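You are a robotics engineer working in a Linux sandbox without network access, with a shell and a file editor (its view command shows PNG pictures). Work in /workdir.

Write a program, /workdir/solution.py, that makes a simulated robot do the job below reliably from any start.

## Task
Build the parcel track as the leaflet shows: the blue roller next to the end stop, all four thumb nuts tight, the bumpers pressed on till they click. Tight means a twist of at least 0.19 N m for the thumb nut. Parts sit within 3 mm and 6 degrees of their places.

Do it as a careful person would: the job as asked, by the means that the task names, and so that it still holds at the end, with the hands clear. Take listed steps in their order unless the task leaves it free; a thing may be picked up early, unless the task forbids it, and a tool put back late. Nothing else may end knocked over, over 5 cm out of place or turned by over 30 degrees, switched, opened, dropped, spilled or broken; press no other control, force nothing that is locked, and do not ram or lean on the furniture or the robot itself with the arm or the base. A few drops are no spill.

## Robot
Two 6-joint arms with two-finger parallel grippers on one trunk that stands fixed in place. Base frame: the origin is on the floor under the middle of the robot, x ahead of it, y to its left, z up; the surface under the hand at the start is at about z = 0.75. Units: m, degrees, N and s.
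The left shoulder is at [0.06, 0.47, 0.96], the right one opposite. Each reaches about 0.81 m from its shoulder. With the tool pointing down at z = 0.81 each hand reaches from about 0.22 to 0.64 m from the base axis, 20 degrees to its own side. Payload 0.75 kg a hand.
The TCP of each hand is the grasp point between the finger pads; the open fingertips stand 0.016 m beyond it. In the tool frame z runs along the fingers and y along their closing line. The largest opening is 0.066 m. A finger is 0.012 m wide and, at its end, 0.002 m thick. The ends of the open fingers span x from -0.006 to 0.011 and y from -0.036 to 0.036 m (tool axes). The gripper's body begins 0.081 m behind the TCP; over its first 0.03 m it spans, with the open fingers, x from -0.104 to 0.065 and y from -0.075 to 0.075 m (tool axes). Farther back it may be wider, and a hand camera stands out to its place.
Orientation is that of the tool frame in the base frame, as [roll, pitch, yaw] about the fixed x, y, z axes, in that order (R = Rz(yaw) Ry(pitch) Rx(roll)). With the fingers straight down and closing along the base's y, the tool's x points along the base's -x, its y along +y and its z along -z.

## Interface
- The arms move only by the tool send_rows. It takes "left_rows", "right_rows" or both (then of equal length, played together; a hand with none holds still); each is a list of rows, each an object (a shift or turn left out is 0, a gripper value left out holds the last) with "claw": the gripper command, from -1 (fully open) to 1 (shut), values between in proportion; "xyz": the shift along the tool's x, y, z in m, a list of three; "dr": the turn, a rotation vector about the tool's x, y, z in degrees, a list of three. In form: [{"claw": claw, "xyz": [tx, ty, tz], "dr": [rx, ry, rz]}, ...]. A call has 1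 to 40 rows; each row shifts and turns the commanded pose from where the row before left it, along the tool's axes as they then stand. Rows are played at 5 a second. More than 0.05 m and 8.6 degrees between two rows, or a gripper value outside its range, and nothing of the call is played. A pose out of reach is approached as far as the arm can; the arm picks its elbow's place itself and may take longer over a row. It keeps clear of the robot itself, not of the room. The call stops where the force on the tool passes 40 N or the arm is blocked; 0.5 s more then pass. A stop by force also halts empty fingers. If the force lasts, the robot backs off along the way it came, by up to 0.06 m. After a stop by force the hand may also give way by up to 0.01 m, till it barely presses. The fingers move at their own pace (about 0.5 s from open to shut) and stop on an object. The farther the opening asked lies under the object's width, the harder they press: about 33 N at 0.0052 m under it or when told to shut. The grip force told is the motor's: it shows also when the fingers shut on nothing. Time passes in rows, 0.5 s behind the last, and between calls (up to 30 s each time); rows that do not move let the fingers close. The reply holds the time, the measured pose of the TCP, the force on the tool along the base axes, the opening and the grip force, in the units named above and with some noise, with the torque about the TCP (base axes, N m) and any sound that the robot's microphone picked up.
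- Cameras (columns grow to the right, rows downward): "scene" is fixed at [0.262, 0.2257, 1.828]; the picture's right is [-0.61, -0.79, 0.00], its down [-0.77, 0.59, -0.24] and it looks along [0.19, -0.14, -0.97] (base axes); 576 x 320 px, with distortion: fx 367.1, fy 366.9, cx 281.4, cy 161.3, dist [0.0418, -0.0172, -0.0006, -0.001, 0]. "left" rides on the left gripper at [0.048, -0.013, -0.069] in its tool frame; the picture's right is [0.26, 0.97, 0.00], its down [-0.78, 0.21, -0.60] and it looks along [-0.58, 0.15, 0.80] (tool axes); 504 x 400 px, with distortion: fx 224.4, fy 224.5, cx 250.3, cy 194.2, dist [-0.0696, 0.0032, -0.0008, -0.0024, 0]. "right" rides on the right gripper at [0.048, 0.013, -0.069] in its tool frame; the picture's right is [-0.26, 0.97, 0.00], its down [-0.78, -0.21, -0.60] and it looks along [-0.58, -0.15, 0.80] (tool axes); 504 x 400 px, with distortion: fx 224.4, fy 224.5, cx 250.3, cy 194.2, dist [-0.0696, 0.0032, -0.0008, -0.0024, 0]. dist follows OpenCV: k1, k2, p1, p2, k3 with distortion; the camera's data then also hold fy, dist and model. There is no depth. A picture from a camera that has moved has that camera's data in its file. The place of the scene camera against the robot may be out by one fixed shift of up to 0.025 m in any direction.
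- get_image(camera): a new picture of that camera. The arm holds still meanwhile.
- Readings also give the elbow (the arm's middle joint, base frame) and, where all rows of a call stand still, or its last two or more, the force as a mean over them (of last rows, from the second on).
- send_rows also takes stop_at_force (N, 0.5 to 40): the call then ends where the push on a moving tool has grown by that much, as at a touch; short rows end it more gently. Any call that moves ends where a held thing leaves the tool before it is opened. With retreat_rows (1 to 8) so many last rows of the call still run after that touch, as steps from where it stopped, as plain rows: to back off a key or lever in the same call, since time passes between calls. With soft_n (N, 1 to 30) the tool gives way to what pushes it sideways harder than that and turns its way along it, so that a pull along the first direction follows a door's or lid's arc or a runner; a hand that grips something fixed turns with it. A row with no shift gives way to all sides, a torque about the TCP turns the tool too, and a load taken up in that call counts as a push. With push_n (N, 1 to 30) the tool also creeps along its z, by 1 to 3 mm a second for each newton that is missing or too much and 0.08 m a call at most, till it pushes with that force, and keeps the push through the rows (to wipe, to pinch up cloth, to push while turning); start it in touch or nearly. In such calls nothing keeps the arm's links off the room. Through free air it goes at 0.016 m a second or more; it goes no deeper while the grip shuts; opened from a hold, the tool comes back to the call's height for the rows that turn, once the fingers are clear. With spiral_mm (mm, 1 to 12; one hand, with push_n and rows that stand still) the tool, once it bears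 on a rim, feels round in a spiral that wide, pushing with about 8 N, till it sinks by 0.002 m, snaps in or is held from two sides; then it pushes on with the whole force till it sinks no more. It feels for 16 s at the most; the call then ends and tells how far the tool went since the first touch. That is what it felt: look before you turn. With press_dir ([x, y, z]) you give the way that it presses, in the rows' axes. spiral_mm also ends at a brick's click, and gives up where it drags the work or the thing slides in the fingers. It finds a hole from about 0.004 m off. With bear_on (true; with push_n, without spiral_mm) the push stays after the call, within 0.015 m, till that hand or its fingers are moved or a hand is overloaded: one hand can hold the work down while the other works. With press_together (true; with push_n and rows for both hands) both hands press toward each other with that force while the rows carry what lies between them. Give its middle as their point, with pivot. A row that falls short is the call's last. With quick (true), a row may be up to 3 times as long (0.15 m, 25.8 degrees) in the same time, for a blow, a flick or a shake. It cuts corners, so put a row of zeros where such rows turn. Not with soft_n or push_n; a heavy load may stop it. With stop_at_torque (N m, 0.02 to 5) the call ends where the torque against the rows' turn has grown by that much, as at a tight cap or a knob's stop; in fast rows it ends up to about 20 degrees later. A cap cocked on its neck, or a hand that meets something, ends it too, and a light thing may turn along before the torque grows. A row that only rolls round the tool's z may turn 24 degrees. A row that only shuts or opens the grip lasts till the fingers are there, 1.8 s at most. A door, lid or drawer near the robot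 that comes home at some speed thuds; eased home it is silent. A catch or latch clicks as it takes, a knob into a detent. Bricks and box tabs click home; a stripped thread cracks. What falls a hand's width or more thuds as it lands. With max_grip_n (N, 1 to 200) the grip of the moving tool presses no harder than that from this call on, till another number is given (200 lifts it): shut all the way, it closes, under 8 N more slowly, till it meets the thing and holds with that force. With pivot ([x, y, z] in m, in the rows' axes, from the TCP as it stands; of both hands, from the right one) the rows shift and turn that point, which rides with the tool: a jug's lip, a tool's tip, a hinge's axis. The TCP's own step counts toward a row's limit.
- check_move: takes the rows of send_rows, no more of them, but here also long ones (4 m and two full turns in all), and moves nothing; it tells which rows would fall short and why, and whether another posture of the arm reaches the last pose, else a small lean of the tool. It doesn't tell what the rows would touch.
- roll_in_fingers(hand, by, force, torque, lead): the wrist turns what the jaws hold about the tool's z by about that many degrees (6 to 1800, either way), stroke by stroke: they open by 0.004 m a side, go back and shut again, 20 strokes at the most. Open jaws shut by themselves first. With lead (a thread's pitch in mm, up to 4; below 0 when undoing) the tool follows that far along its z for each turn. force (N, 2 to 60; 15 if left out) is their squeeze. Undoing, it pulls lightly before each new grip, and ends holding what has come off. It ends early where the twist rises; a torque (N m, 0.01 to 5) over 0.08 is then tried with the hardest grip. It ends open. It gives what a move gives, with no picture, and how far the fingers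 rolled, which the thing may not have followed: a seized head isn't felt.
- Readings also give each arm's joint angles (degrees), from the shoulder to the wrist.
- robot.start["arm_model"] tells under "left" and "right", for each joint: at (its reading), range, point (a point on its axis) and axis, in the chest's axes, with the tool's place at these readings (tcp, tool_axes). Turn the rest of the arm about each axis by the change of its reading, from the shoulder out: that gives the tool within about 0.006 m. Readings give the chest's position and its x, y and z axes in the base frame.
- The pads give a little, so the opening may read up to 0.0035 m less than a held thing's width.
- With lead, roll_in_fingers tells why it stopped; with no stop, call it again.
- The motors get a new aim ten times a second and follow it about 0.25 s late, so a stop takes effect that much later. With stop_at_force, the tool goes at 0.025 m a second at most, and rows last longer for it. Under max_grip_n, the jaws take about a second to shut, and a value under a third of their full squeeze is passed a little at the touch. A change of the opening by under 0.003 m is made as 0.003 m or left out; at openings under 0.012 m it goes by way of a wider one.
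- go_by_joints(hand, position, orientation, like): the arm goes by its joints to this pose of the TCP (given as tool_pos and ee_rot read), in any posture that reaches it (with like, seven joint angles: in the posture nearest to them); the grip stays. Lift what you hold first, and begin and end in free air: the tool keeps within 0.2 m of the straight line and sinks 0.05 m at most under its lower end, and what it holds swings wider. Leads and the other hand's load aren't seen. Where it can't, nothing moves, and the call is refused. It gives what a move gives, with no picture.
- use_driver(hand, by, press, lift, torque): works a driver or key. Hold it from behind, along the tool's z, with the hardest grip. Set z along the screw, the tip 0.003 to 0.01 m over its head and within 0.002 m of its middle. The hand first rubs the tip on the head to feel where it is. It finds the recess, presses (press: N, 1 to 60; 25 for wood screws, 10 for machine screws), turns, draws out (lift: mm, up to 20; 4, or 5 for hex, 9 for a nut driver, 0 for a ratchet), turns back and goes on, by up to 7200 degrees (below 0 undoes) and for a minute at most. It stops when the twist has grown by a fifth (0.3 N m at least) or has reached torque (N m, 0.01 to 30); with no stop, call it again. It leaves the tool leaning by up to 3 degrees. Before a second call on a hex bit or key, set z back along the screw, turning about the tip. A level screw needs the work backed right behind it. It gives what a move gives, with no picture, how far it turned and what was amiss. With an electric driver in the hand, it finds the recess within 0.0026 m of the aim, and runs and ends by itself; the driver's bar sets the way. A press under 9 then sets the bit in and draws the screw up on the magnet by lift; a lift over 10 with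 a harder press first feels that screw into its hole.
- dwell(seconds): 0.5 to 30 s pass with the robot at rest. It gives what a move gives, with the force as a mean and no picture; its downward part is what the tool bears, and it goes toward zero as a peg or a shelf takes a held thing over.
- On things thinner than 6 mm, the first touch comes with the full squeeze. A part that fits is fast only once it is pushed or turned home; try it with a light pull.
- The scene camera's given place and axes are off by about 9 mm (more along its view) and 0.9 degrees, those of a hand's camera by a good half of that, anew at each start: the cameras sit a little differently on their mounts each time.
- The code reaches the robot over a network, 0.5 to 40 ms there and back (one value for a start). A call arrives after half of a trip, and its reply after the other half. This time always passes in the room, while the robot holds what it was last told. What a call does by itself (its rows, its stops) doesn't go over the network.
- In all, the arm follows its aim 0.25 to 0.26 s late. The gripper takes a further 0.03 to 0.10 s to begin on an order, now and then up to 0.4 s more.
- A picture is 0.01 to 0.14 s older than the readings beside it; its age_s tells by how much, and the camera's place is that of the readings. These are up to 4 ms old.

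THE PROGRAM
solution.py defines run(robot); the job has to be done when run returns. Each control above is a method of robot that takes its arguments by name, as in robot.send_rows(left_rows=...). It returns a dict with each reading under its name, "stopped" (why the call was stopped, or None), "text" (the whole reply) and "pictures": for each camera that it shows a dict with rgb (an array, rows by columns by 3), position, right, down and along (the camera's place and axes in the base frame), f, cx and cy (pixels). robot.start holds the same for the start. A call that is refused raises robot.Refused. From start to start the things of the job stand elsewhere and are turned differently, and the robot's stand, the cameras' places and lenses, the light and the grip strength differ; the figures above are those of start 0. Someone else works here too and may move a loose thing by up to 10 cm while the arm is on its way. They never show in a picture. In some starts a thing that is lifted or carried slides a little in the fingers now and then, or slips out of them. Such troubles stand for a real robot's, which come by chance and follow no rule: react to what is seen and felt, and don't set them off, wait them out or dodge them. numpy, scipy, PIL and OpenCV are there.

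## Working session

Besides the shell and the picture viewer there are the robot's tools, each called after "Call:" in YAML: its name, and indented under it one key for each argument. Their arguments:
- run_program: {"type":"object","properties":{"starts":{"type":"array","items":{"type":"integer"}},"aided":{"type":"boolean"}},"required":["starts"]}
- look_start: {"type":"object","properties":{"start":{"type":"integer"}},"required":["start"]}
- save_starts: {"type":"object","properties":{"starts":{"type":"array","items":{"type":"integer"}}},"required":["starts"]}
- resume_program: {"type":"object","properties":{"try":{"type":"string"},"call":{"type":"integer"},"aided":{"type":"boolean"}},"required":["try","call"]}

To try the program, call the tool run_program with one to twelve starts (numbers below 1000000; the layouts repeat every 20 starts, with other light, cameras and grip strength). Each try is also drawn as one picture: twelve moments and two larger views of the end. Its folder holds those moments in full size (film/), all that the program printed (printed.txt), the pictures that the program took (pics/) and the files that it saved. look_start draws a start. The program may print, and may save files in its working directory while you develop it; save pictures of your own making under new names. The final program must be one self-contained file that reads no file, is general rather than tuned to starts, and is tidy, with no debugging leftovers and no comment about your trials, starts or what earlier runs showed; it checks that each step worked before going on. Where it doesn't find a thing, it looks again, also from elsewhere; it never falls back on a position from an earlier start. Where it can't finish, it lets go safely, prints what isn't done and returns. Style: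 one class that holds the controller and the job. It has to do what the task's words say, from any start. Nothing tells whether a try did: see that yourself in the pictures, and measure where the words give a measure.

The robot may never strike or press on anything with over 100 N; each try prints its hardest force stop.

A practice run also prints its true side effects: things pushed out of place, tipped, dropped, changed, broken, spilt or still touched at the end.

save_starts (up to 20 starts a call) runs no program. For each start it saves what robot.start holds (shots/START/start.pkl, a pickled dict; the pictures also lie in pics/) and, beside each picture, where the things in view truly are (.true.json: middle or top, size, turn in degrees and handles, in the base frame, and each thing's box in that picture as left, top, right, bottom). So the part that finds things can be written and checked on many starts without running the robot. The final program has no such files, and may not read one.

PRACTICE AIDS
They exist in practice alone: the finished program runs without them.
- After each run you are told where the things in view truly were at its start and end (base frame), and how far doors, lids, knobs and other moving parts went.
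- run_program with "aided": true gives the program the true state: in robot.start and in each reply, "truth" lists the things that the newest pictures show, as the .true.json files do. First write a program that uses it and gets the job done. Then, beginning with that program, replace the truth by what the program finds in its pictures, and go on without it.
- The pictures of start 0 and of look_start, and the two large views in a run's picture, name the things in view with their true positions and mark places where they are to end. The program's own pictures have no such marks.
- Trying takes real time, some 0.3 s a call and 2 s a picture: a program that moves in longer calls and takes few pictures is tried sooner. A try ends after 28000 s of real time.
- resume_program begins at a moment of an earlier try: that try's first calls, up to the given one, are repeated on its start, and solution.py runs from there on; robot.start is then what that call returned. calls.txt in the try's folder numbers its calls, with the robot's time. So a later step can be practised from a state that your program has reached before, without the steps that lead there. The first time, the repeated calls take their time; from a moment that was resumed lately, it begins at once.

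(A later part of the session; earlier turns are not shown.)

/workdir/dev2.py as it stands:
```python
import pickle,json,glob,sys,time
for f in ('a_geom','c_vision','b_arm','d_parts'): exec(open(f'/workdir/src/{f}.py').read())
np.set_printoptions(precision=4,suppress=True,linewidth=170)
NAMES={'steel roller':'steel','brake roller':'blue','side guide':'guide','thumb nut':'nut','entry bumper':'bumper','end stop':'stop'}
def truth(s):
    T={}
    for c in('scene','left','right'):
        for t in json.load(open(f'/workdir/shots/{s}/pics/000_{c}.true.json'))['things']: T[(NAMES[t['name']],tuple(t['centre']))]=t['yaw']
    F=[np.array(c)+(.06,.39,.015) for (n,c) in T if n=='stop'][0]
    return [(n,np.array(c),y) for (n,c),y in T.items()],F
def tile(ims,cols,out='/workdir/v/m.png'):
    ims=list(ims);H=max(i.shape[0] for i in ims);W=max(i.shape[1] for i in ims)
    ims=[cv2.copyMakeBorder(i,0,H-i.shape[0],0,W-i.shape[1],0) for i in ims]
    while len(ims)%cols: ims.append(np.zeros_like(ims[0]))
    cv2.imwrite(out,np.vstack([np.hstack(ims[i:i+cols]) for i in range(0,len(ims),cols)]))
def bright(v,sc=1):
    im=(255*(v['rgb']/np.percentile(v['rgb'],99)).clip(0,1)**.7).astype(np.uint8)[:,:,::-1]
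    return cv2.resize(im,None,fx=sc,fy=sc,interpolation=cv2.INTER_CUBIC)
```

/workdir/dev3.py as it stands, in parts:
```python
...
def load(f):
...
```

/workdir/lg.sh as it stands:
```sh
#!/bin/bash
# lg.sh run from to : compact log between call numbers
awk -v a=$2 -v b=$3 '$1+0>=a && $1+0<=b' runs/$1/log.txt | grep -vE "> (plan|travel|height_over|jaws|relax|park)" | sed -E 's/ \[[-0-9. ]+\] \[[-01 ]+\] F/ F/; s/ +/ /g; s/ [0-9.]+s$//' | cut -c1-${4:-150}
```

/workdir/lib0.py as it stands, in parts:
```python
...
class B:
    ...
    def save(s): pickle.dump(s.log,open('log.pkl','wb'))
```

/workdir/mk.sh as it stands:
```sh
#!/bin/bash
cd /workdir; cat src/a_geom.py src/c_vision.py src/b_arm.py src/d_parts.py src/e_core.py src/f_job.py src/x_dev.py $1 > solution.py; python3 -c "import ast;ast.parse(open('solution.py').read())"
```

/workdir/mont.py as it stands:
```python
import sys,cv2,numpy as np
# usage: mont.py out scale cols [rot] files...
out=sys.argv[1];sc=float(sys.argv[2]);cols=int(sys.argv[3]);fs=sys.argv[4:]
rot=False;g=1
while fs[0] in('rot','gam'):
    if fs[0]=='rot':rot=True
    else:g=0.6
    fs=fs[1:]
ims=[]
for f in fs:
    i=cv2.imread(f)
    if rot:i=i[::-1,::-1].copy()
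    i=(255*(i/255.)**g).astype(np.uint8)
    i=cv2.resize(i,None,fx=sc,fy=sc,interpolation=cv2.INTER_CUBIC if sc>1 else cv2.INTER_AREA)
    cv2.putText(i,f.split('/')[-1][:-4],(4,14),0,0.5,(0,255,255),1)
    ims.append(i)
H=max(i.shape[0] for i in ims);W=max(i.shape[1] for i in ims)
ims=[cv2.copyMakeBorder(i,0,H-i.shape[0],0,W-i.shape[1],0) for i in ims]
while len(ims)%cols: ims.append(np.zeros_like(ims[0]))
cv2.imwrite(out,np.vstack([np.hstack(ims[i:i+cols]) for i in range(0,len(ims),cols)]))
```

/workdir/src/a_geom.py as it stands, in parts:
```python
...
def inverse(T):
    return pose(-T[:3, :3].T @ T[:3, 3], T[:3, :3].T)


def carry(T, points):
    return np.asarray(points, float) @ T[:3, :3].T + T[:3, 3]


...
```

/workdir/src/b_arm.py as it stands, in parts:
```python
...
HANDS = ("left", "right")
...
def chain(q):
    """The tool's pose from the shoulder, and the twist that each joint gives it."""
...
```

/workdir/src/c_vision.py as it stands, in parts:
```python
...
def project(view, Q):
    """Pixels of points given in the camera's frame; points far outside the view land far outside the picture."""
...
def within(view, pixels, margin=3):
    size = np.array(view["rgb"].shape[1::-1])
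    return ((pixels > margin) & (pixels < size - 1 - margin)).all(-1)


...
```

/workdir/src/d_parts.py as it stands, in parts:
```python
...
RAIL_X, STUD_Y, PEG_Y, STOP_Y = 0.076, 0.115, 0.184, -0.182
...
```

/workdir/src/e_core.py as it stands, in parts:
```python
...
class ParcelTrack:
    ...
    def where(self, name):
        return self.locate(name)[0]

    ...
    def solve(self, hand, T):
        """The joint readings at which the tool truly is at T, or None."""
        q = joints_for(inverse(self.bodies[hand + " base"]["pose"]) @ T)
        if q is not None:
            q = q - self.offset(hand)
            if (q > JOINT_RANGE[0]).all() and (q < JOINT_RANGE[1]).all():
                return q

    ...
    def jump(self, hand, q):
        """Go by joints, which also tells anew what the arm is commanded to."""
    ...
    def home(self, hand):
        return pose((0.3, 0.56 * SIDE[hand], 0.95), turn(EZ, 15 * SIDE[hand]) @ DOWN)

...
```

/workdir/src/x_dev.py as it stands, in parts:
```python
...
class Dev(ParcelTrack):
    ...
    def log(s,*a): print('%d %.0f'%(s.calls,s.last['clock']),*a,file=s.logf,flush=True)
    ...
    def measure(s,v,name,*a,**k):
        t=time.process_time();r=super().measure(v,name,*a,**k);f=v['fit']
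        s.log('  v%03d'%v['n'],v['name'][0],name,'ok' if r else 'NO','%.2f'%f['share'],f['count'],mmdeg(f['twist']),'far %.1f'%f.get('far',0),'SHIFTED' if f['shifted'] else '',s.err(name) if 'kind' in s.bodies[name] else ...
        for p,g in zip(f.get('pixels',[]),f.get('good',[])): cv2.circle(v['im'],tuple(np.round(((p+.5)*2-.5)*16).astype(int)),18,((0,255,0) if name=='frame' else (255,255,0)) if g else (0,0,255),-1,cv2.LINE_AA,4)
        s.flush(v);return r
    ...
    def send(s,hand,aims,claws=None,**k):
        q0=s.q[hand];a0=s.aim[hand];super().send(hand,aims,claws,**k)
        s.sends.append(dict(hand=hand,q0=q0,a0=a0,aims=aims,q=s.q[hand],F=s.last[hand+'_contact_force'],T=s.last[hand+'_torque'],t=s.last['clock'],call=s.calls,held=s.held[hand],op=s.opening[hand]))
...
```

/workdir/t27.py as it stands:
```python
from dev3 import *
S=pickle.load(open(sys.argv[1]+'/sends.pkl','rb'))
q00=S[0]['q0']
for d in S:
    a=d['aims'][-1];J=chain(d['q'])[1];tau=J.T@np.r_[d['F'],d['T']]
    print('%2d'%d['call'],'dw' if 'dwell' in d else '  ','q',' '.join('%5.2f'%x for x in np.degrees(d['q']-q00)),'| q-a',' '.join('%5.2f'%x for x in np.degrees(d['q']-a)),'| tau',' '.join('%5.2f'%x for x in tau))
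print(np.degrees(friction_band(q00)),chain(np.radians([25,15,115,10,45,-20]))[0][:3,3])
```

View /workdir/start0/pics/000_scene.png

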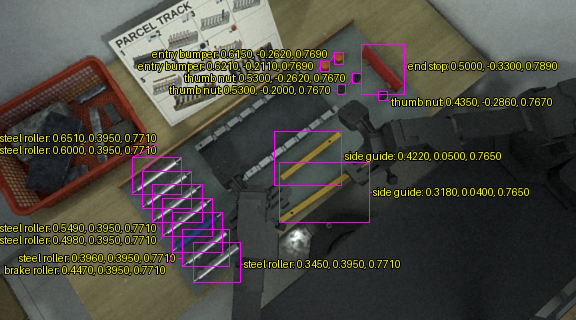

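```bash
cd /workdir && grep -n "stop" runs/008_start11/log.txt | head -5; ./lg.sh 008_start11 150 260 170 | head -120
```

```text
60:36 75   v016 s stop 1 ok 0.88 78 [-1.9 6.4 0.4|-0.2 -0.0 -0.5] far 1.0  [ 4.4 -2.1 -0. ] 0.1s
73:36 75 stop 1 [ 0.554 -0.432  0.789] [ 4.4 -2.  -0. ]
284:134 259 > fetch stop 1
285:134 259 > plan left stop 1
286:134 259 > plan right stop 1
150 288 drive r 3 [-0.6 -0.8 0.0|-0.1 0.0 0.1] F [4.1, 1.0, 1.3]
151 290 drive r 1 [-0.3 -1.7 -1.3|-0.1 0.1 -0.0] F [-6.8, -3.6, 0.8]
152 290 drive r 1 [0.8 -1.3 -1.1|-0.1 0.1 -0.1] F [-13.9, -6.1, -2.7]
153 291 drive r 1 [0.5 -1.4 -1.9|-0.2 0.1 -0.1] F [4.3, 2.4, -3.3]
154 291 v036 r frame ok 0.79 140 [-0.0 -0.3 0.1|-0.0 -0.0 -0.0] far 0.5
154 291 v036 r stop 1 ok 0.91 70 [0.0 -0.2 -0.5|0.1 -0.1 -0.0] far 0.9 [ 4. -0.4 -3. ]
155 293 drive r 1 [-0.0 -1.0 -1.4|-0.2 0.2 0.0] F [2.0, 0.3, -4.5]
156 294 drive r 1 [-0.3 0.7 1.0|-0.1 0.1 0.0] F [9.1, 3.9, -3.8]
157 295 drive r 1 [0.5 1.2 3.3|-0.0 -0.1 0.0] F [-1.0, 0.1, -4.4]
158 296 drive r 1 [1.6 0.4 3.7|0.1 -0.4 -0.0] F [12.7, 6.1, -0.9]
159 296 v037 r frame ok 0.79 153 [-0.2 0.1 -0.1|-0.0 0.0 -0.0] far 0.5
159 296 v037 r stop 1 ok 0.88 68 [0.0 -0.1 -0.2|-0.0 -0.0 -0.0] far 0.6 [ 4.2 0.6 -2.9]
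160 297 drive r 1 [0.7 -0.3 -1.1|-0.0 -0.2 0.0] F [16.0, 8.1, -0.7]
161 298 drive r 1 [2.2 -0.1 3.2|0.1 -0.5 -0.1] F [1.7, 0.9, -4.4]
162 299 drive r 1 [-0.6 -0.5 0.7|0.2 -0.2 -0.1] F [14.6, 7.0, -1.1]
163 300 drive r 1 [-0.8 -0.5 -0.0|0.2 -0.1 -0.1] F [-8.4, -4.8, -0.7]
164 300 v038 r frame ok 0.79 151 [0.4 -0.1 0.2|0.0 -0.1 -0.1] far 0.5
164 300 v038 r stop 1 ok 0.91 71 [0.0 -0.1 -0.2|-0.0 0.1 -0.1] far 0.7 [ 3.4 -0.3 -2.9]
165 304 drive r 14 [4.4 0.0 20.3|0.7 -1.4 0.1] F [-1.2, 0.0, 18.5]
165 304 height 19.3
165 304 > press right 3
166 306 op 0.0051 33.1 F [-9.4, -4.9, 18.5] [0.08, -0.25, 0.02] at [ 0.6201 -0.2215 0.8482]
166 306 height 19.4
167 308 drive r 5 [1.1 1.6 3.8|0.3 -0.4 0.1] F [-13.5, -6.5, -1.9]
167 308 > line_up right stop 1 0.037 0.0012
168 310 drive r 4 [-1.0 -0.7 -4.3|-0.1 0.4 0.1] F [-9.5, -4.2, -1.0]
169 310 v039 r frame ok 0.80 154 [0.3 -0.1 0.2|0.0 -0.1 -0.0] far 0.3
169 310 v039 r stop 1 ok 0.88 71 [0.2 -0.2 0.5|-0.5 10.2 -0.1] far 1.4 SHIFTED [ 7.1 0.2 -3.4]
170 313 drive r 8 [0.8 0.2 4.9|0.1 -0.3 -0.1] F [13.2, 6.2, -2.4]
171 314 drive r 2 [-0.8 -0.8 -1.5|-0.2 0.0 0.0] F [0.3, 0.2, 2.5]
172 315 drive r 1 [0.2 0.8 -1.3|0.0 0.2 0.3] F [0.0, -0.2, 1.9]
173 316 drive r 1 [-0.0 0.5 2.7|0.1 -0.2 0.4] F [12.3, 6.0, -2.8]
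174 316 v040 r frame ok 0.77 163 [0.7 -0.4 0.2|0.0 -0.1 -0.1] far 0.6
174 316 v040 r stop 1 ok 0.82 65 [0.1 -0.0 -0.1|0.1 0.1 -0.0] far 1.0 [ 7.4 -0.3 -3.1]
175 318 drive r 1 [-1.4 -0.6 -0.5|0.1 0.1 0.1] F [-3.0, -1.4, -0.4]
176 319 drive r 1 [-1.4 -0.7 -1.6|-0.0 0.3 0.0] F [-9.6, -5.9, -1.0]
177 320 drive r 1 [0.3 -1.6 -0.4|-0.4 -0.0 0.1] F [-5.1, -2.8, -0.2]
178 320 drive r 1 [0.1 -1.2 -0.5|-0.2 -0.0 -0.0] F [-5.0, -2.6, 1.0]
179 320 v041 r frame ok 0.78 161 [-0.2 0.0 0.1|0.0 -0.0 -0.0] far 0.5
179 320 v041 r stop 1 ok 0.85 67 [0.1 0.0 0.0|0.1 0.0 0.0] far 0.9 [ 7.9 -0.2 -2.2]
180 322 drive r 1 [-0.8 2.4 0.5|0.1 -0.1 -0.1] F [6.5, 4.3, -3.6]
181 323 drive r 1 [0.5 0.1 0.8|0.1 -0.1 -0.1] F [9.1, 3.8, -2.9]
182 323 v042 r frame ok 0.78 159 [-0.1 -0.1 -0.1|-0.0 -0.0 -0.0] far 0.3
182 323 v042 r stop 1 ok 0.82 64 [0.1 0.0 0.1|0.1 0.0 0.0] far 0.8 [ 7.1 0.1 -2.6]
183 324 drive r 1 [1.0 0.4 1.4|0.3 -0.2 -0.1] F [11.4, 5.4, -1.9]
184 325 drive r 1 [0.4 -0.5 -1.6|-0.2 -0.3 0.2] F [1.4, 0.3, 1.7]
185 326 drive r 1 [-1.5 0.0 -1.7|-0.1 0.5 -0.0] F [-9.8, -5.2, -0.8]
186 327 drive r 1 [1.5 0.0 3.8|0.4 -0.5 -0.0] F [9.6, 5.5, -3.0]
187 332 drive r 16 [3.9 -0.1 8.9|0.1 -0.6 -0.2] F [-0.3, -0.4, 11.2]
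187 332 height 8.0
187 332 > press right 3
188 333 op 0.0051 32.7 F [-5.8, -3.2, 11.6] [-0.05, -0.52, 0.14] at [ 0.6139 -0.2213 0.8362]
188 333 height 8.0
189 335 drive r 6 [2.1 -1.4 -2.1|-0.2 -0.0 0.2] F [5.0, 2.0, -4.4]
189 335 > line_up right stop 1 0.037 0.0012
190 337 drive r 4 [1.0 0.6 0.6|0.1 -0.1 -0.3] F [6.4, 1.8, -4.1]
191 337 v043 r frame ok 0.81 181 [0.1 -0.2 0.2|-0.0 -0.0 -0.0] far 0.4
191 337 v043 r stop 1 ok 0.78 61 [0.0 0.0 0.1|-0.0 0.6 0.1] far 0.1 SHIFTED [ 8.2 0.1 -3.1]
192 339 drive r 3 [-0.6 0.6 4.5|0.1 0.2 -0.4] F [11.0, 6.5, -1.0]
193 340 drive r 1 [-1.5 -1.1 -2.2|-0.2 0.0 0.0] F [1.5, 0.6, 1.6]
194 341 drive r 1 [-1.9 0.3 -3.3|0.0 0.3 0.1] F [-8.7, -4.8, -0.3]
195 342 drive r 1 [-0.8 0.4 2.9|0.2 -0.2 0.1] F [3.6, 1.9, -5.2]
196 342 v044 r frame ok 0.80 170 [0.2 -0.1 -0.0|-0.0 -0.0 -0.1] far 0.4
196 342 v044 r stop 1 ok 0.80 64 [0.0 0.1 0.1|0.0 -0.0 0.0] far 0.5 [ 7.6 -0.5 -2.6]
197 343 drive r 1 [-0.9 -0.7 0.9|0.1 0.0 -0.1] F [-7.2, -2.7, -0.5]
198 344 drive r 1 [0.2 -0.2 -1.2|0.2 0.1 -0.4] F [-8.7, -5.9, -0.4]
199 344 v045 r frame ok 0.80 160 [0.1 0.1 0.3|0.0 -0.1 -0.0] far 0.6
199 344 v045 r stop 1 ok 0.81 65 [-0.0 0.1 0.1|0.0 -0.0 0.0] far 0.4 [ 7.5 -0.2 -2.5]
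200 349 drive r 14 [8.6 0.0 20.7|0.5 -2.2 0.1] F [-1.7, -0.5, 20.1]
200 349 height 20.0
200 349 > press right 3
201 350 op 0.0051 32.9 F [-5.8, -3.1, 18.0] [0.01, -0.42, 0.11] at [ 0.6178 -0.2214 0.8479]
201 350 height 20.0
202 352 drive r 5 [2.0 0.8 0.7|-0.0 -0.1 -0.1] F [3.9, 1.9, -4.9]
202 352 Traceback (most recent call last):
202 352 left offset [-0.22 0.3 -0.51 0.83 -0.07 -0.53 -0. -0. -0. -0. 0. 0.01] base [0.6 -0.3 -0.5|-0.2 0.1 -0.0] mount [-6.2 1.5 5.5|-0.2 0.1 0.0]
202 352 right offset [-0.29 0.23 -0.13 0.99 -0.79 -2.52 0. 0.06 -0.05 0.06 0.04 -0.15] base [-0.1 -0.4 0.3|-0.1 -0.2 -0.0] mount [3.0 5.5 2.5|0.0 0.3 -0.1]
202 352 frame [613.8 -39.7 804.0|0.0 -0.0 -0.0]
```

```bash
cd /workdir && python3 mont.py v/m.png 0.6 3 runs/008_start11/v035.jpg runs/008_start11/v038.jpg runs/008_start11/v039.jpg runs/008_start11/v042.jpg runs/008_start11/v043.jpg runs/008_start11/v045.jpg; ls runs/008_start11 runs/008_start11/film | head -150 | tr '\n' ' '
```

```text
runs/008_start11: calls.txt film film.png log.txt moves.pkl pics printed.txt solution.py v001.jpg v001.pkl v002.jpg v002.pkl v003.jpg v003.pkl v004.jpg v004.pkl v005.jpg v005.pkl v006.jpg v006.pkl v007.jpg v007.pkl v008.jpg v008.pkl v009.jpg v009.pkl v010.jpg v010.pkl v011.jpg v011.pkl v012.jpg v012.pkl v013.jpg v013.pkl v014.jpg v014.pkl v015.jpg v015.pkl v016.jpg v016.pkl v017.jpg v017.pkl v018.jpg v018.pkl v019.jpg v019.pkl v020.jpg v020.pkl v021.jpg v021.pkl v022.jpg v022.pkl v023.jpg v023.pkl v024.jpg v024.pkl v025.jpg v025.pkl v026.jpg v026.pkl v027.jpg v027.pkl v028.jpg v028.pkl v029.jpg v029.pkl v030.jpg v030.pkl v031.jpg v031.pkl v032.jpg v032.pkl v033.jpg v033.pkl v034.jpg v034.pkl v035.jpg v035.pkl v036.jpg v036.pkl v037.jpg v037.pkl v038.jpg v038.pkl v039.jpg v039.pkl v040.jpg v040.pkl v041.jpg v041.pkl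 v042.jpg v042.pkl v043.jpg v043.pkl v044.jpg v044.pkl v045.jpg v045.pkl  runs/008_start11/film: 00_0s.png 01_13s.png 02_38s.png 03_69s.png 04_87s.png 05_112s.png 06_139s.png 07_167s.png 08_210s.png 09_266s.png 10_313s.png 11_352s.png 
```

View /workdir/v/m.png

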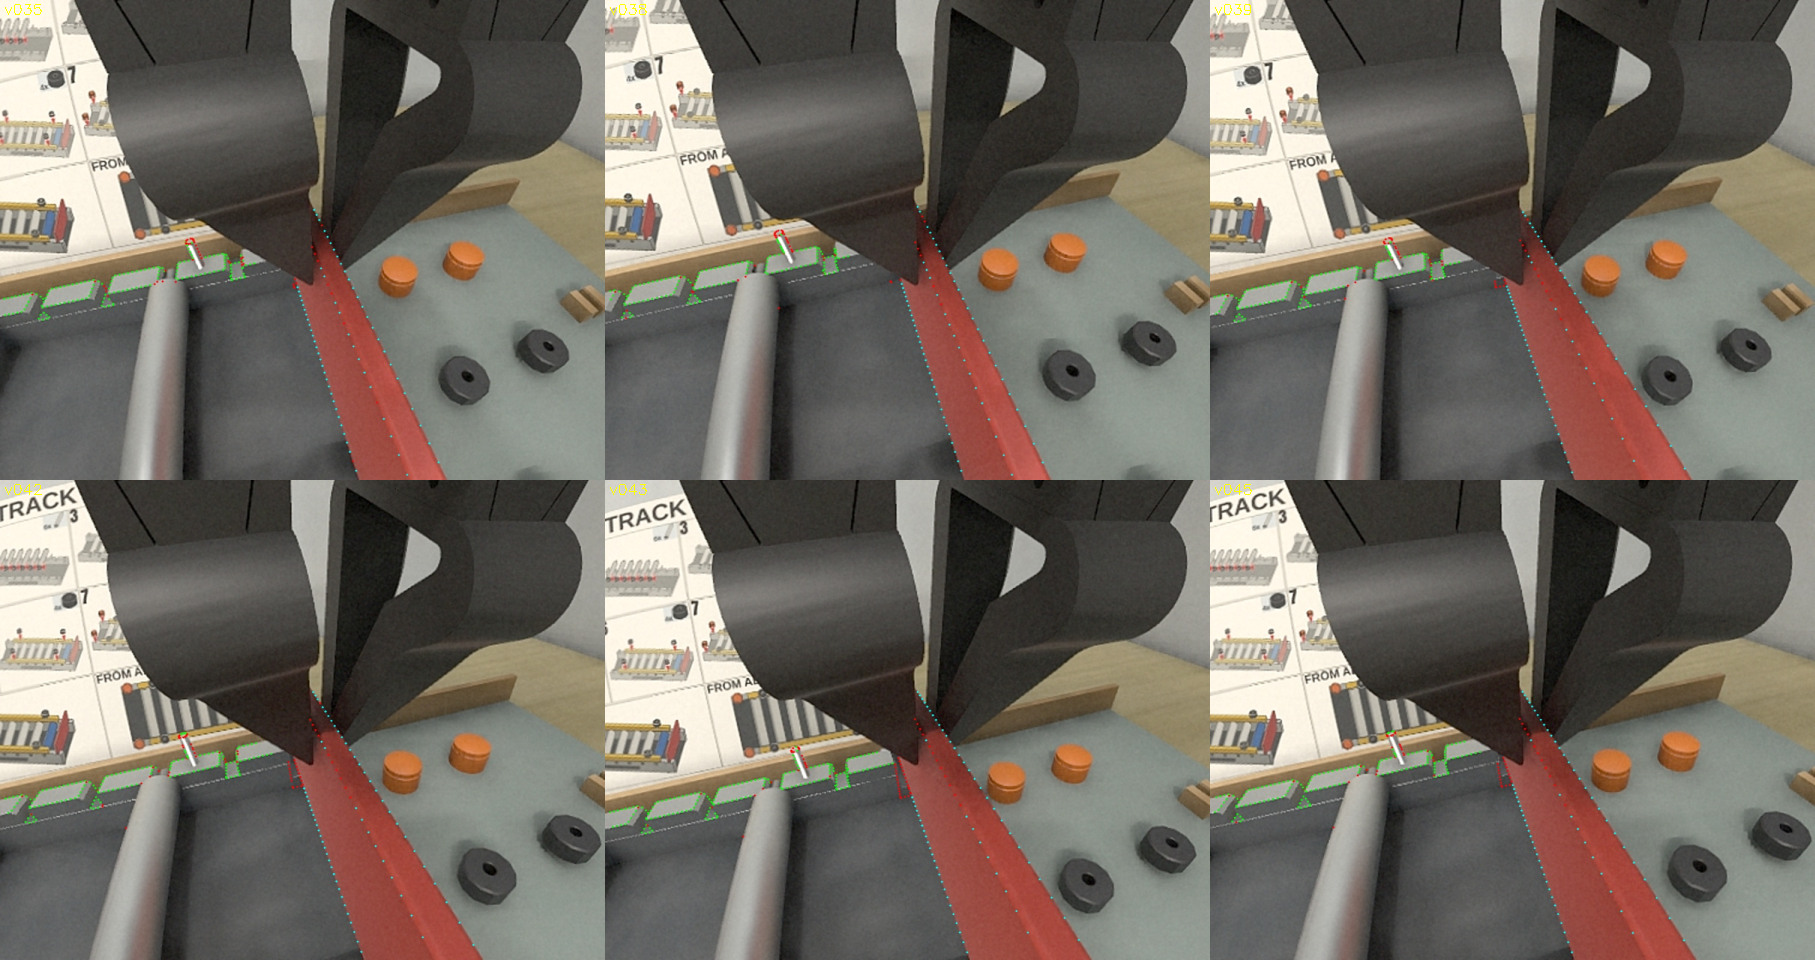

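```bash
cd /workdir && cat > t28.py <<'E'
from dev3 import *
# crops around frame-local point in all dumped pictures where it's near
import glob
pts=[(RAIL_X,STOP_Y,-0.015),(-RAIL_X,STOP_Y,-0.015)]
c=[]
for f in sorted(glob.glob('runs/00[5-8]*/v*.pkl')):
    d=pickle.load(open(f,'rb'))
    if 'frame' not in d['bodies'] or d['eye']=='scene' or d['held'][d['eye']]: continue
    s,v=load(f);C=inverse(s.where(v['name']))@s.where('frame')
    for k,p in enumerate(pts):
        Q=carry(C,p);uv=project(v,Q)
        if Q[2]>0.03 and within(v,uv,30) and not v['robot'][int(uv[1]),int(uv[0])]: c.append((np.linalg.norm(Q),f,k,uv,carry(inverse(C),(0,0,0))))
c.sort(key=lambda x:x[0]);ims=[]
for r,f,k,uv,e in c[:12]:
    print(round(r,3),f,k,e.round(2));s,v=load(f);im=bright(v,1);u,w=uv.astype(int)
    im=cv2.copyMakeBorder(im,60,60,60,60,0)[w+10:w+110,u+10:u+110][::-1,::-1]
    ims.append(cv2.resize(im,None,fx=4,fy=4,interpolation=cv2.INTER_CUBIC))
cv2.imwrite('v/m.png',np.vstack([np.hstack(ims[i:i+4]) for i in range(0,12,4)]))
E
python3 t28.py
```

```text
Traceback (most recent call last):
  File "/workdir/t28.py", line 8, in <module>
    if 'frame' not in d['bodies'] or d['eye']=='scene' or d['held'][d['eye']]: continue
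                                                          ~^^^^^^^^
KeyError: 'held'
```

View /workdir/v/m.png

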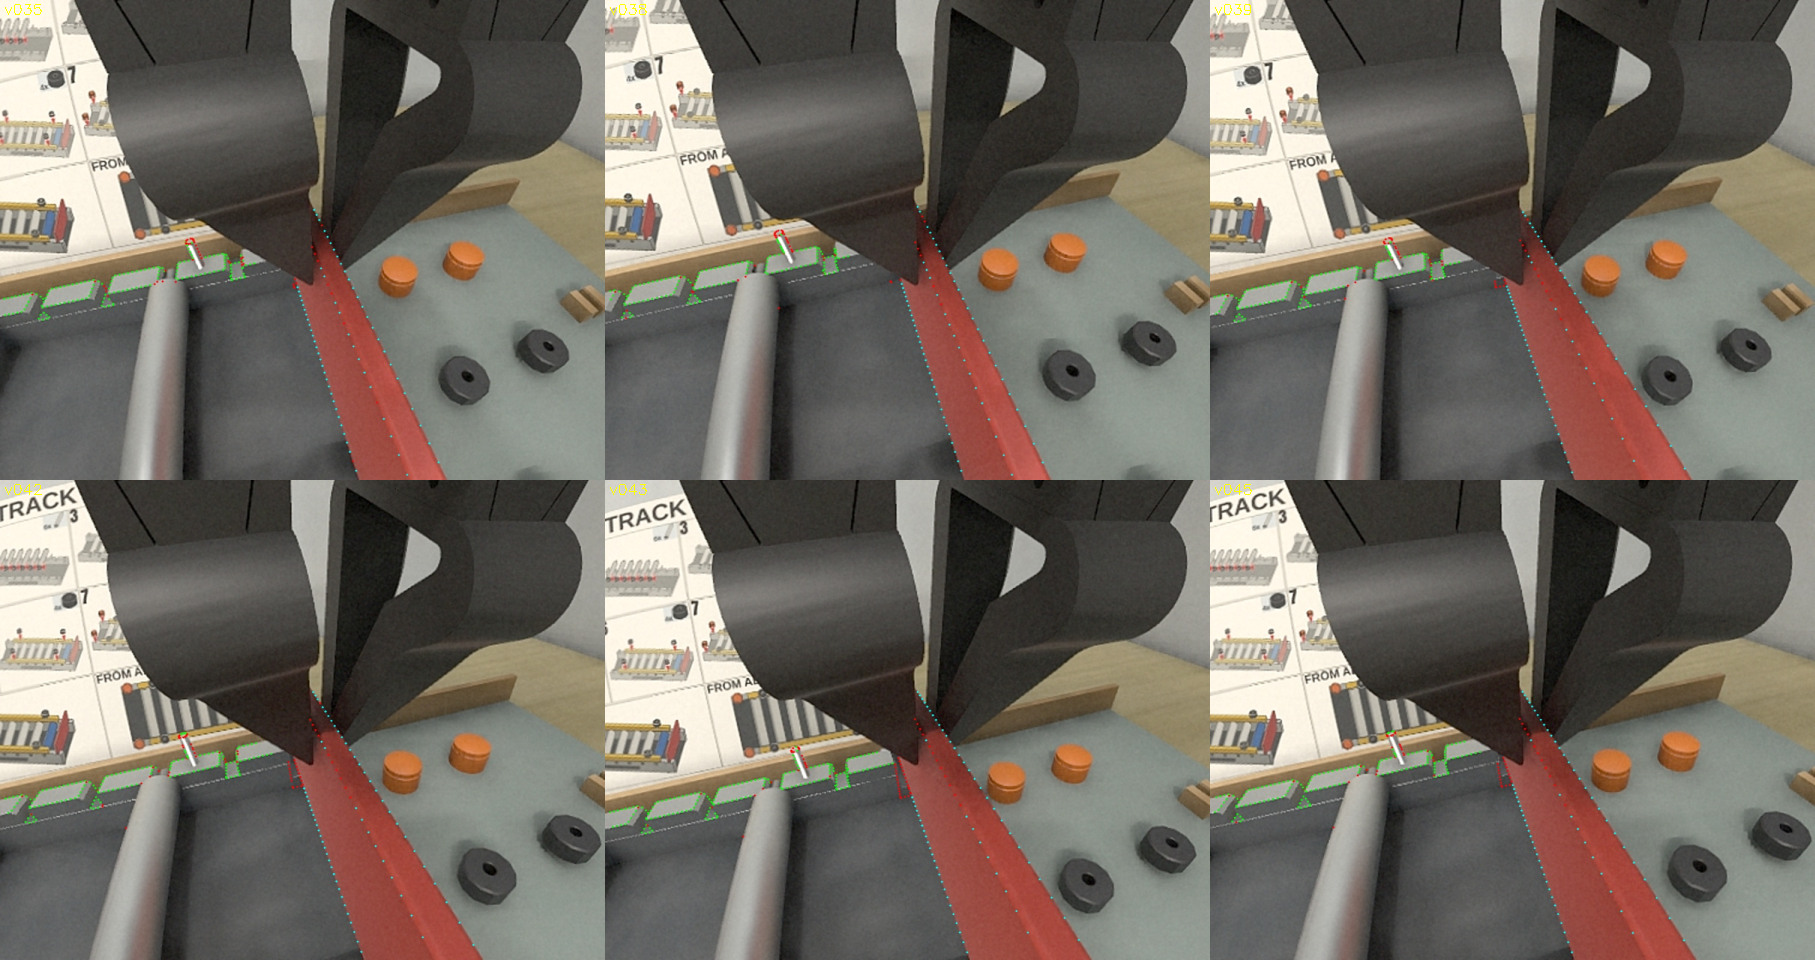

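```bash
cd /workdir && sed -i "s/d\['held'\]/d['state']['held']/; s/runs\/00\[5-8\]/runs\/00[6-8]/" t28.py && python3 t28.py
```

```text
0.164 runs/008_start7/v010.pkl 1 [-0.05 -0.26  0.13]
0.164 runs/007_start7/v010.pkl 1 [-0.05 -0.26  0.13]
0.164 runs/006_start7/v010.pkl 1 [-0.04 -0.26  0.13]
0.181 runs/006_start7/v008.pkl 1 [-0.16 -0.09  0.12]
0.185 runs/008_start11/v008.pkl 1 [-0.16 -0.07  0.11]
0.185 runs/006_start11/v008.pkl 1 [-0.16 -0.07  0.11]
0.185 runs/008_start7/v008.pkl 1 [-0.16 -0.09  0.12]
0.186 runs/007_start7/v008.pkl 1 [-0.16 -0.09  0.12]
0.186 runs/007_start11/v008.pkl 1 [-0.16 -0.07  0.11]
0.201 runs/006_start7/v010.pkl 0 [-0.04 -0.26  0.13]
0.203 runs/008_start7/v010.pkl 0 [-0.05 -0.26  0.13]
0.204 runs/007_start7/v010.pkl 0 [-0.05 -0.26  0.13]
```

View /workdir/v/m.png

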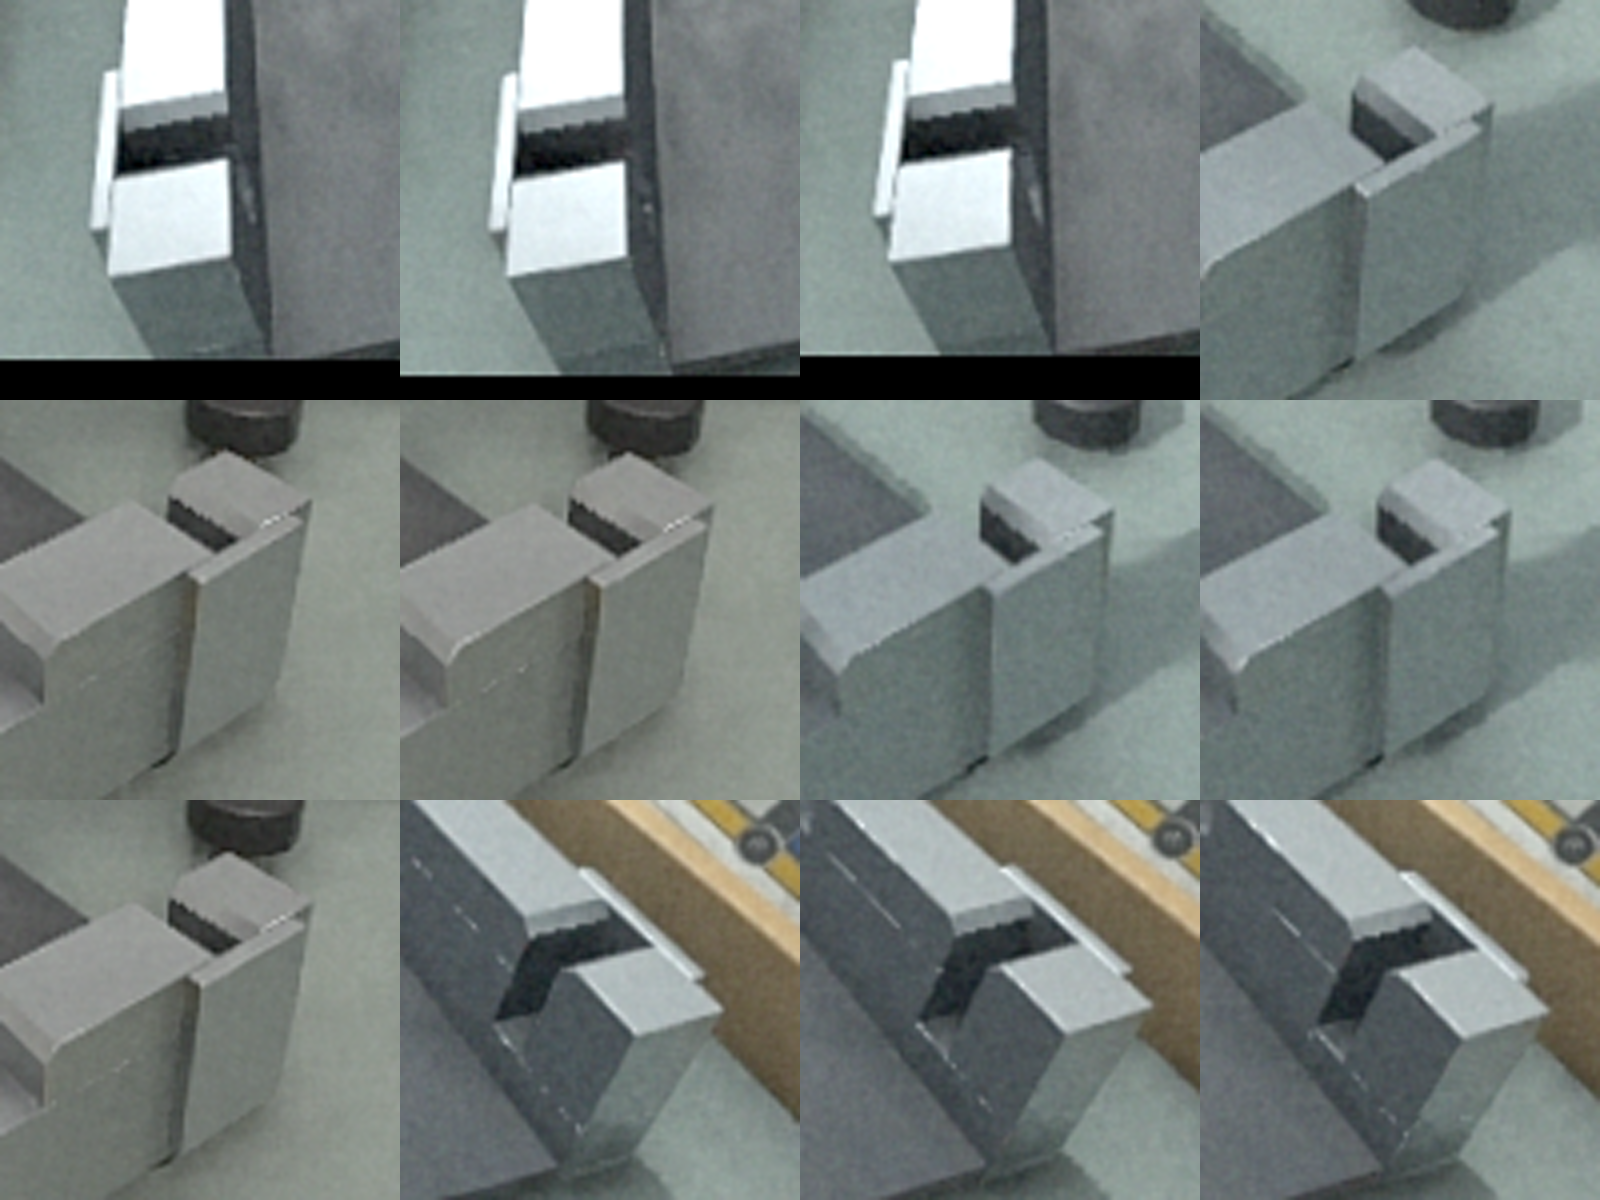

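```bash
cd /workdir && cat > t29.py <<'E'
from dev3 import *
def crop(f,p,lines,half=45,sc=9):
    s,v=load(f);s.measure(v,'frame');C=inverse(s.where(v['name']))@s.where('frame')
    uv=project(v,carry(C,p)).astype(int);im=cv2.copyMakeBorder(bright(v,1),60,60,60,60,0)
    o=uv-half;im=cv2.resize(im[o[1]+60:o[1]+60+2*half,o[0]+60:o[0]+60+2*half],None,fx=sc,fy=sc,interpolation=cv2.INTER_CUBIC)
    for L,c in lines:
        P=(project(v,carry(C,np.array(L)/1000))-o+.5)*sc-.5
        cv2.polylines(im,[np.round(P*16).astype(np.int32)],False,c,1,cv2.LINE_AA,4)
    return im[::-1,::-1]
def L(sg):
    Y=STOP_Y*1000;out=[]
    for z,c in((-22,(0,0,255)),(-26,(0,255,0)),(-30,(255,0,0))): out.append(([(sg*84,Y+3.8,z),(sg*68,Y+3.8,z),(sg*68,Y-3.8,z)],c))
    for e in(1,-1): out.append(([(sg*68,Y+e*3.8,-30),(sg*68,Y+e*3.8,-3),(sg*68,Y+e*5.5,0),(sg*84,Y+e*5.5,0),(sg*84,Y+e*3.8,-3),(sg*68,Y+e*3.8,-3)],(0,255,255)))
    out.append(([(sg*84.5,Y-12,0),(sg*84.5,Y+12,0),(sg*87,Y+12,0),(sg*87,Y-12,0),(sg*84.5,Y-12,0)],(255,0,255)))
    out.append(([(sg*87,Y+12,0),(sg*87,Y+12,-46),(sg*87,Y-12,-46),(sg*87,Y-12,0)],(255,0,255)))
    return out
ims=[crop('runs/008_start7/v010.pkl',(RAIL_X,STOP_Y,-.012),L(1),30,12),crop('runs/008_start7/v010.pkl',(-RAIL_X,STOP_Y,-.005),L(-1),30,12),crop('runs/008_start7/v008.pkl',(-RAIL_X,STOP_Y,-.012),L(-1),36,10)]
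cv2.imwrite('v/m.png',np.hstack(ims))
E
python3 t29.py
```

```text
(no output)
```

View /workdir/v/m.png

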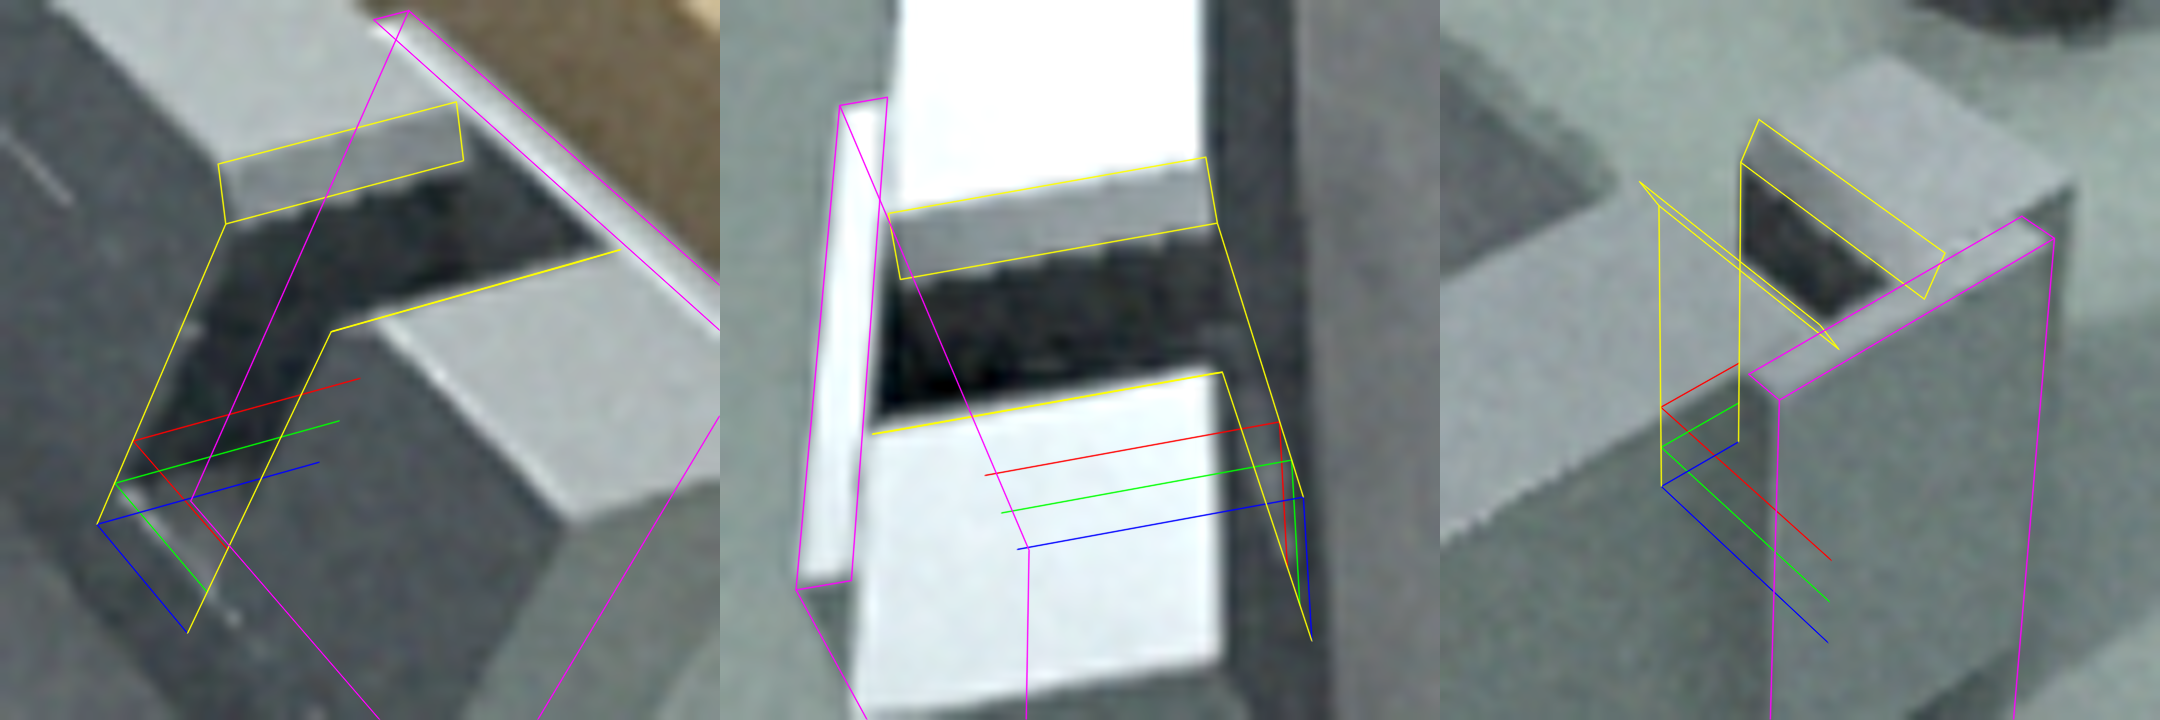

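```bash
cd /workdir && cat e5.py; python3 t27.py runs/012_start11 | cut -c1-100 | head -90
```

```text
def experiment(s):
    for h in HANDS: s.jump(h,s.solve(h,s.home(h)))
    h='right';u=np.radians([.6,.6,.6,.6,.6,.6])
    def rep(tag,a): s.log(tag,' '.join('%5.2f'%x for x in np.degrees(s.q[h]-a)),'|',' '.join('%.1f'%x for x in s.last[h+'_contact_force']))
    for tag,q,mode in(('far rows',[0,30,50,-10,50,40],0),('far rows again',[0,30,50,-10,50,40],0),('far jump',[0,30,50,-10,50,40],1),('far rows+tiny',[0,30,50,-10,50,40],2),('near rows',[0,5,100,-10,50,40],0)):
        s.jump(h,np.radians(q)-5*u);s.jump(h,np.radians(q));a=s.aim[h].copy();s.log(tag)
        for i in range(9):
            a=a+u
            if mode==0: s.send(h,[a,a,a])
            if mode==1: s.jump(h,a+s.band(h,a).mean(0))
            if mode==2: s.send(h,[a-u*k for k in(.2,.1,.05,.02,0,0)])
            rep('',s.aim[h])
 5    q  0.32  0.84  0.61  0.62  0.80  0.70 | q-a -0.10  0.58  0.13 -0.30  0.12 -0.07 | tau  0.06 -1
 6    q  0.85  1.51  1.29  1.63  1.67  1.08 | q-a -0.17  0.66  0.22  0.12  0.39 -0.29 | tau -0.58  0
 7    q  1.60  1.79  1.94  2.00  1.72  1.96 | q-a -0.02  0.34  0.27 -0.11 -0.17 -0.00 | tau  0.31 -1
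 8    q  2.26  2.44  2.62  2.42  2.40  2.70 | q-a  0.04  0.39  0.35 -0.29 -0.08  0.14 | tau  0.14 -1
 9    q  2.78  3.02  3.13  3.41  3.00  3.08 | q-a -0.04  0.36  0.26  0.09 -0.08 -0.09 | tau  0.48 -1
10    q  3.42  3.52  3.91  3.99  3.50  3.79 | q-a -0.00  0.27  0.44  0.07 -0.18  0.02 | tau -0.48 -0
11    q  3.95  3.87  5.27  4.11  3.93  4.49 | q-a -0.07  0.02  1.20 -0.41 -0.35  0.12 | tau -0.42 -1
12    q  4.34  4.74  5.22  5.30  4.90  4.61 | q-a -0.28  0.29  0.54  0.18  0.02 -0.36 | tau -0.22 -1
13    q  5.06  5.19  6.06  5.43  5.17  5.49 | q-a -0.16  0.14  0.78 -0.29 -0.31 -0.07 | tau  0.31 -1
16    q  0.54  0.66  0.67  0.52  0.81  1.09 | q-a  0.12  0.41  0.20 -0.40  0.13  0.32 | tau  0.24 -1
17    q  0.80  0.75  2.16  1.58  1.02  1.18 | q-a -0.22 -0.10  1.08  0.06 -0.26 -0.19 | tau  0.15 -1
18    q  1.59  1.57  2.52  2.22  1.68  2.01 | q-a -0.03  0.12  0.85  0.10 -0.21  0.04 | tau -0.09 -0
19    q  2.40  2.54  2.62  2.52  2.52  2.78 | q-a  0.18  0.49  0.35 -0.19  0.04  0.21 | tau  0.78  0
20    q  2.87  3.38  2.63  2.73  3.21  3.31 | q-a  0.05  0.73 -0.25 -0.59  0.13  0.14 | tau  0.13 -0
21    q  3.61  3.96  3.12  3.73  3.87  3.67 | q-a  0.19  0.71 -0.35 -0.18  0.19 -0.09 | tau -0.36 -0
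22    q  3.96  4.40  4.10  4.49  4.30  4.29 | q-a -0.06  0.55  0.03 -0.03  0.02 -0.07 | tau -0.37 -1
23    q  4.53  4.92  4.93  5.13  4.81  4.90 | q-a -0.09  0.47  0.25  0.01 -0.07 -0.07 | tau -0.39 -0
24    q  5.15  5.66  5.42  5.84  5.68  5.41 | q-a -0.07  0.61  0.15  0.13  0.20 -0.16 | tau  0.27  0
38    q  0.27  0.70  0.84  0.63  0.74  0.82 | q-a -0.15  0.45  0.36 -0.29  0.05  0.06 | tau  0.04 -0
39    q  1.00  1.23  1.80  1.24  1.19  1.61 | q-a -0.02  0.37  0.72 -0.28 -0.10  0.24 | tau  0.03 -0
40    q  1.60  1.82  2.50  1.79  1.68  2.16 | q-a -0.02  0.37  0.83 -0.32 -0.21  0.20 | tau -0.53 -1
41    q  2.19  2.50  2.78  2.63  2.68  2.67 | q-a -0.04  0.45  0.51 -0.09  0.20  0.10 | tau -0.84  0
42    q  2.59  3.02  3.71  3.50  2.78  2.88 | q-a -0.23  0.37  0.84  0.18 -0.30 -0.28 | tau  0.46 -1
43    q  3.22  3.63  4.36  4.11  3.52  3.57 | q-a -0.20  0.38  0.88  0.20 -0.16 -0.20 | tau  0.01  0
44    q  3.99  4.35  4.82  4.42  4.01  4.43 | q-a -0.03  0.50  0.74 -0.10 -0.28  0.06 | tau -0.41 -1
45    q  4.47  4.76  5.35  5.11  4.91  4.89 | q-a -0.15  0.30  0.68 -0.01  0.03 -0.08 | tau -0.07 -1
46    q  5.13  5.42  5.91  5.50  5.50  5.48 | q-a -0.09  0.37  0.64 -0.21  0.01 -0.09 | tau  0.38 -0
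49    q  0.22 -24.39 50.61  1.13  0.70  0.22 | q-a -0.20  0.11  0.13  0.21  0.01 -0.55 | tau -0.13 -
50    q  1.07 -23.67 51.14  1.18  1.21  1.58 | q-a  0.05  0.22  0.07 -0.34 -0.07  0.21 | tau  0.00 -
51    q  1.35 -23.30 52.20  2.13  1.71  1.69 | q-a -0.27 -0.01  0.53  0.01 -0.17 -0.28 | tau  0.03 -
52    q  2.03 -22.65 52.85  2.63  2.02  2.18 | q-a -0.19  0.04  0.58 -0.08 -0.47 -0.38 | tau  0.18 -
53    q  2.78 -21.95 53.17  3.21  2.90  3.27 | q-a -0.04  0.14  0.30 -0.10 -0.18  0.10 | tau -0.21 -
54    q  3.23 -21.27 53.73  3.71  3.34  3.48 | q-a -0.19  0.22  0.25 -0.21 -0.35 -0.28 | tau -0.09 -
55    q  4.02 -20.56 54.09  4.41  4.28  4.60 | q-a  0.00  0.34  0.01 -0.10 -0.00  0.23 | tau -0.31 -
56    q  4.50 -20.05 54.82  4.99  4.47  4.88 | q-a -0.12  0.25  0.15 -0.13 -0.41 -0.09 | tau -0.30 -
57    q  5.31 -19.44 55.55  5.60  5.34  5.87 | q-a  0.09  0.25  0.27 -0.12 -0.14  0.31 | tau  0.02 -
[[-0.2     0.1    -0.25   -0.3    -0.45   -0.4   ]
 [ 0.2     2.0706  1.15    0.3     0.5     0.4   ]] [ 0.3374  0.1844 -0.1159]
```

```bash
cd /workdir && cat > e6.py <<'E'
def experiment(s):
    for h in HANDS: s.jump(h,s.solve(h,s.home(h)))
    h='right';u=np.radians(np.ones(6))
    q=np.radians([0,20,70,-10,50,40])
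    for tag,d,k,o in(('1row',.3,1,{}),('4rows',.3,4,{}),('12rows',.3,12,{}),('36rows',.3,36,{}),('36tiny',.06,36,{}),('1small',.06,1,{}),('1row stopf',.3,1,dict(stop_at_force=39)),('1row quick',.3,1,dict(quick=True))):
        s.jump(h,q-5*u);s.jump(h,q);a=s.aim[h].copy();s.send(h,[a+u*x for x in np.linspace(0,1.5,8)]);a=a+1.5*u;R=[];t=s.last['clock']
        for i in range(14):
            s.send(h,[a+u*d*x for x in np.arange(1,k+1)/k]+[a+u*d]*3,**o);a=a+u*d
            F=s.last.get(h+'_mean force',s.last[h+'_contact_force'])
            R.append(np.r_[np.degrees(s.q[h]-a),chain(s.q[h])[1].T@np.r_[F,s.last[h+'_torque']]])
        R=np.array(R);np.save('R_%s.npy'%tag.replace(' ','_'),R);R=R[3:]
        s.log(tag,'mean',R.mean(0).round(2),'\n       sd',R.std(0).round(2),'%.1fs'%((s.last['clock']-t)/14))
E
./mk.sh e6.py
```

```text
(no output)
```

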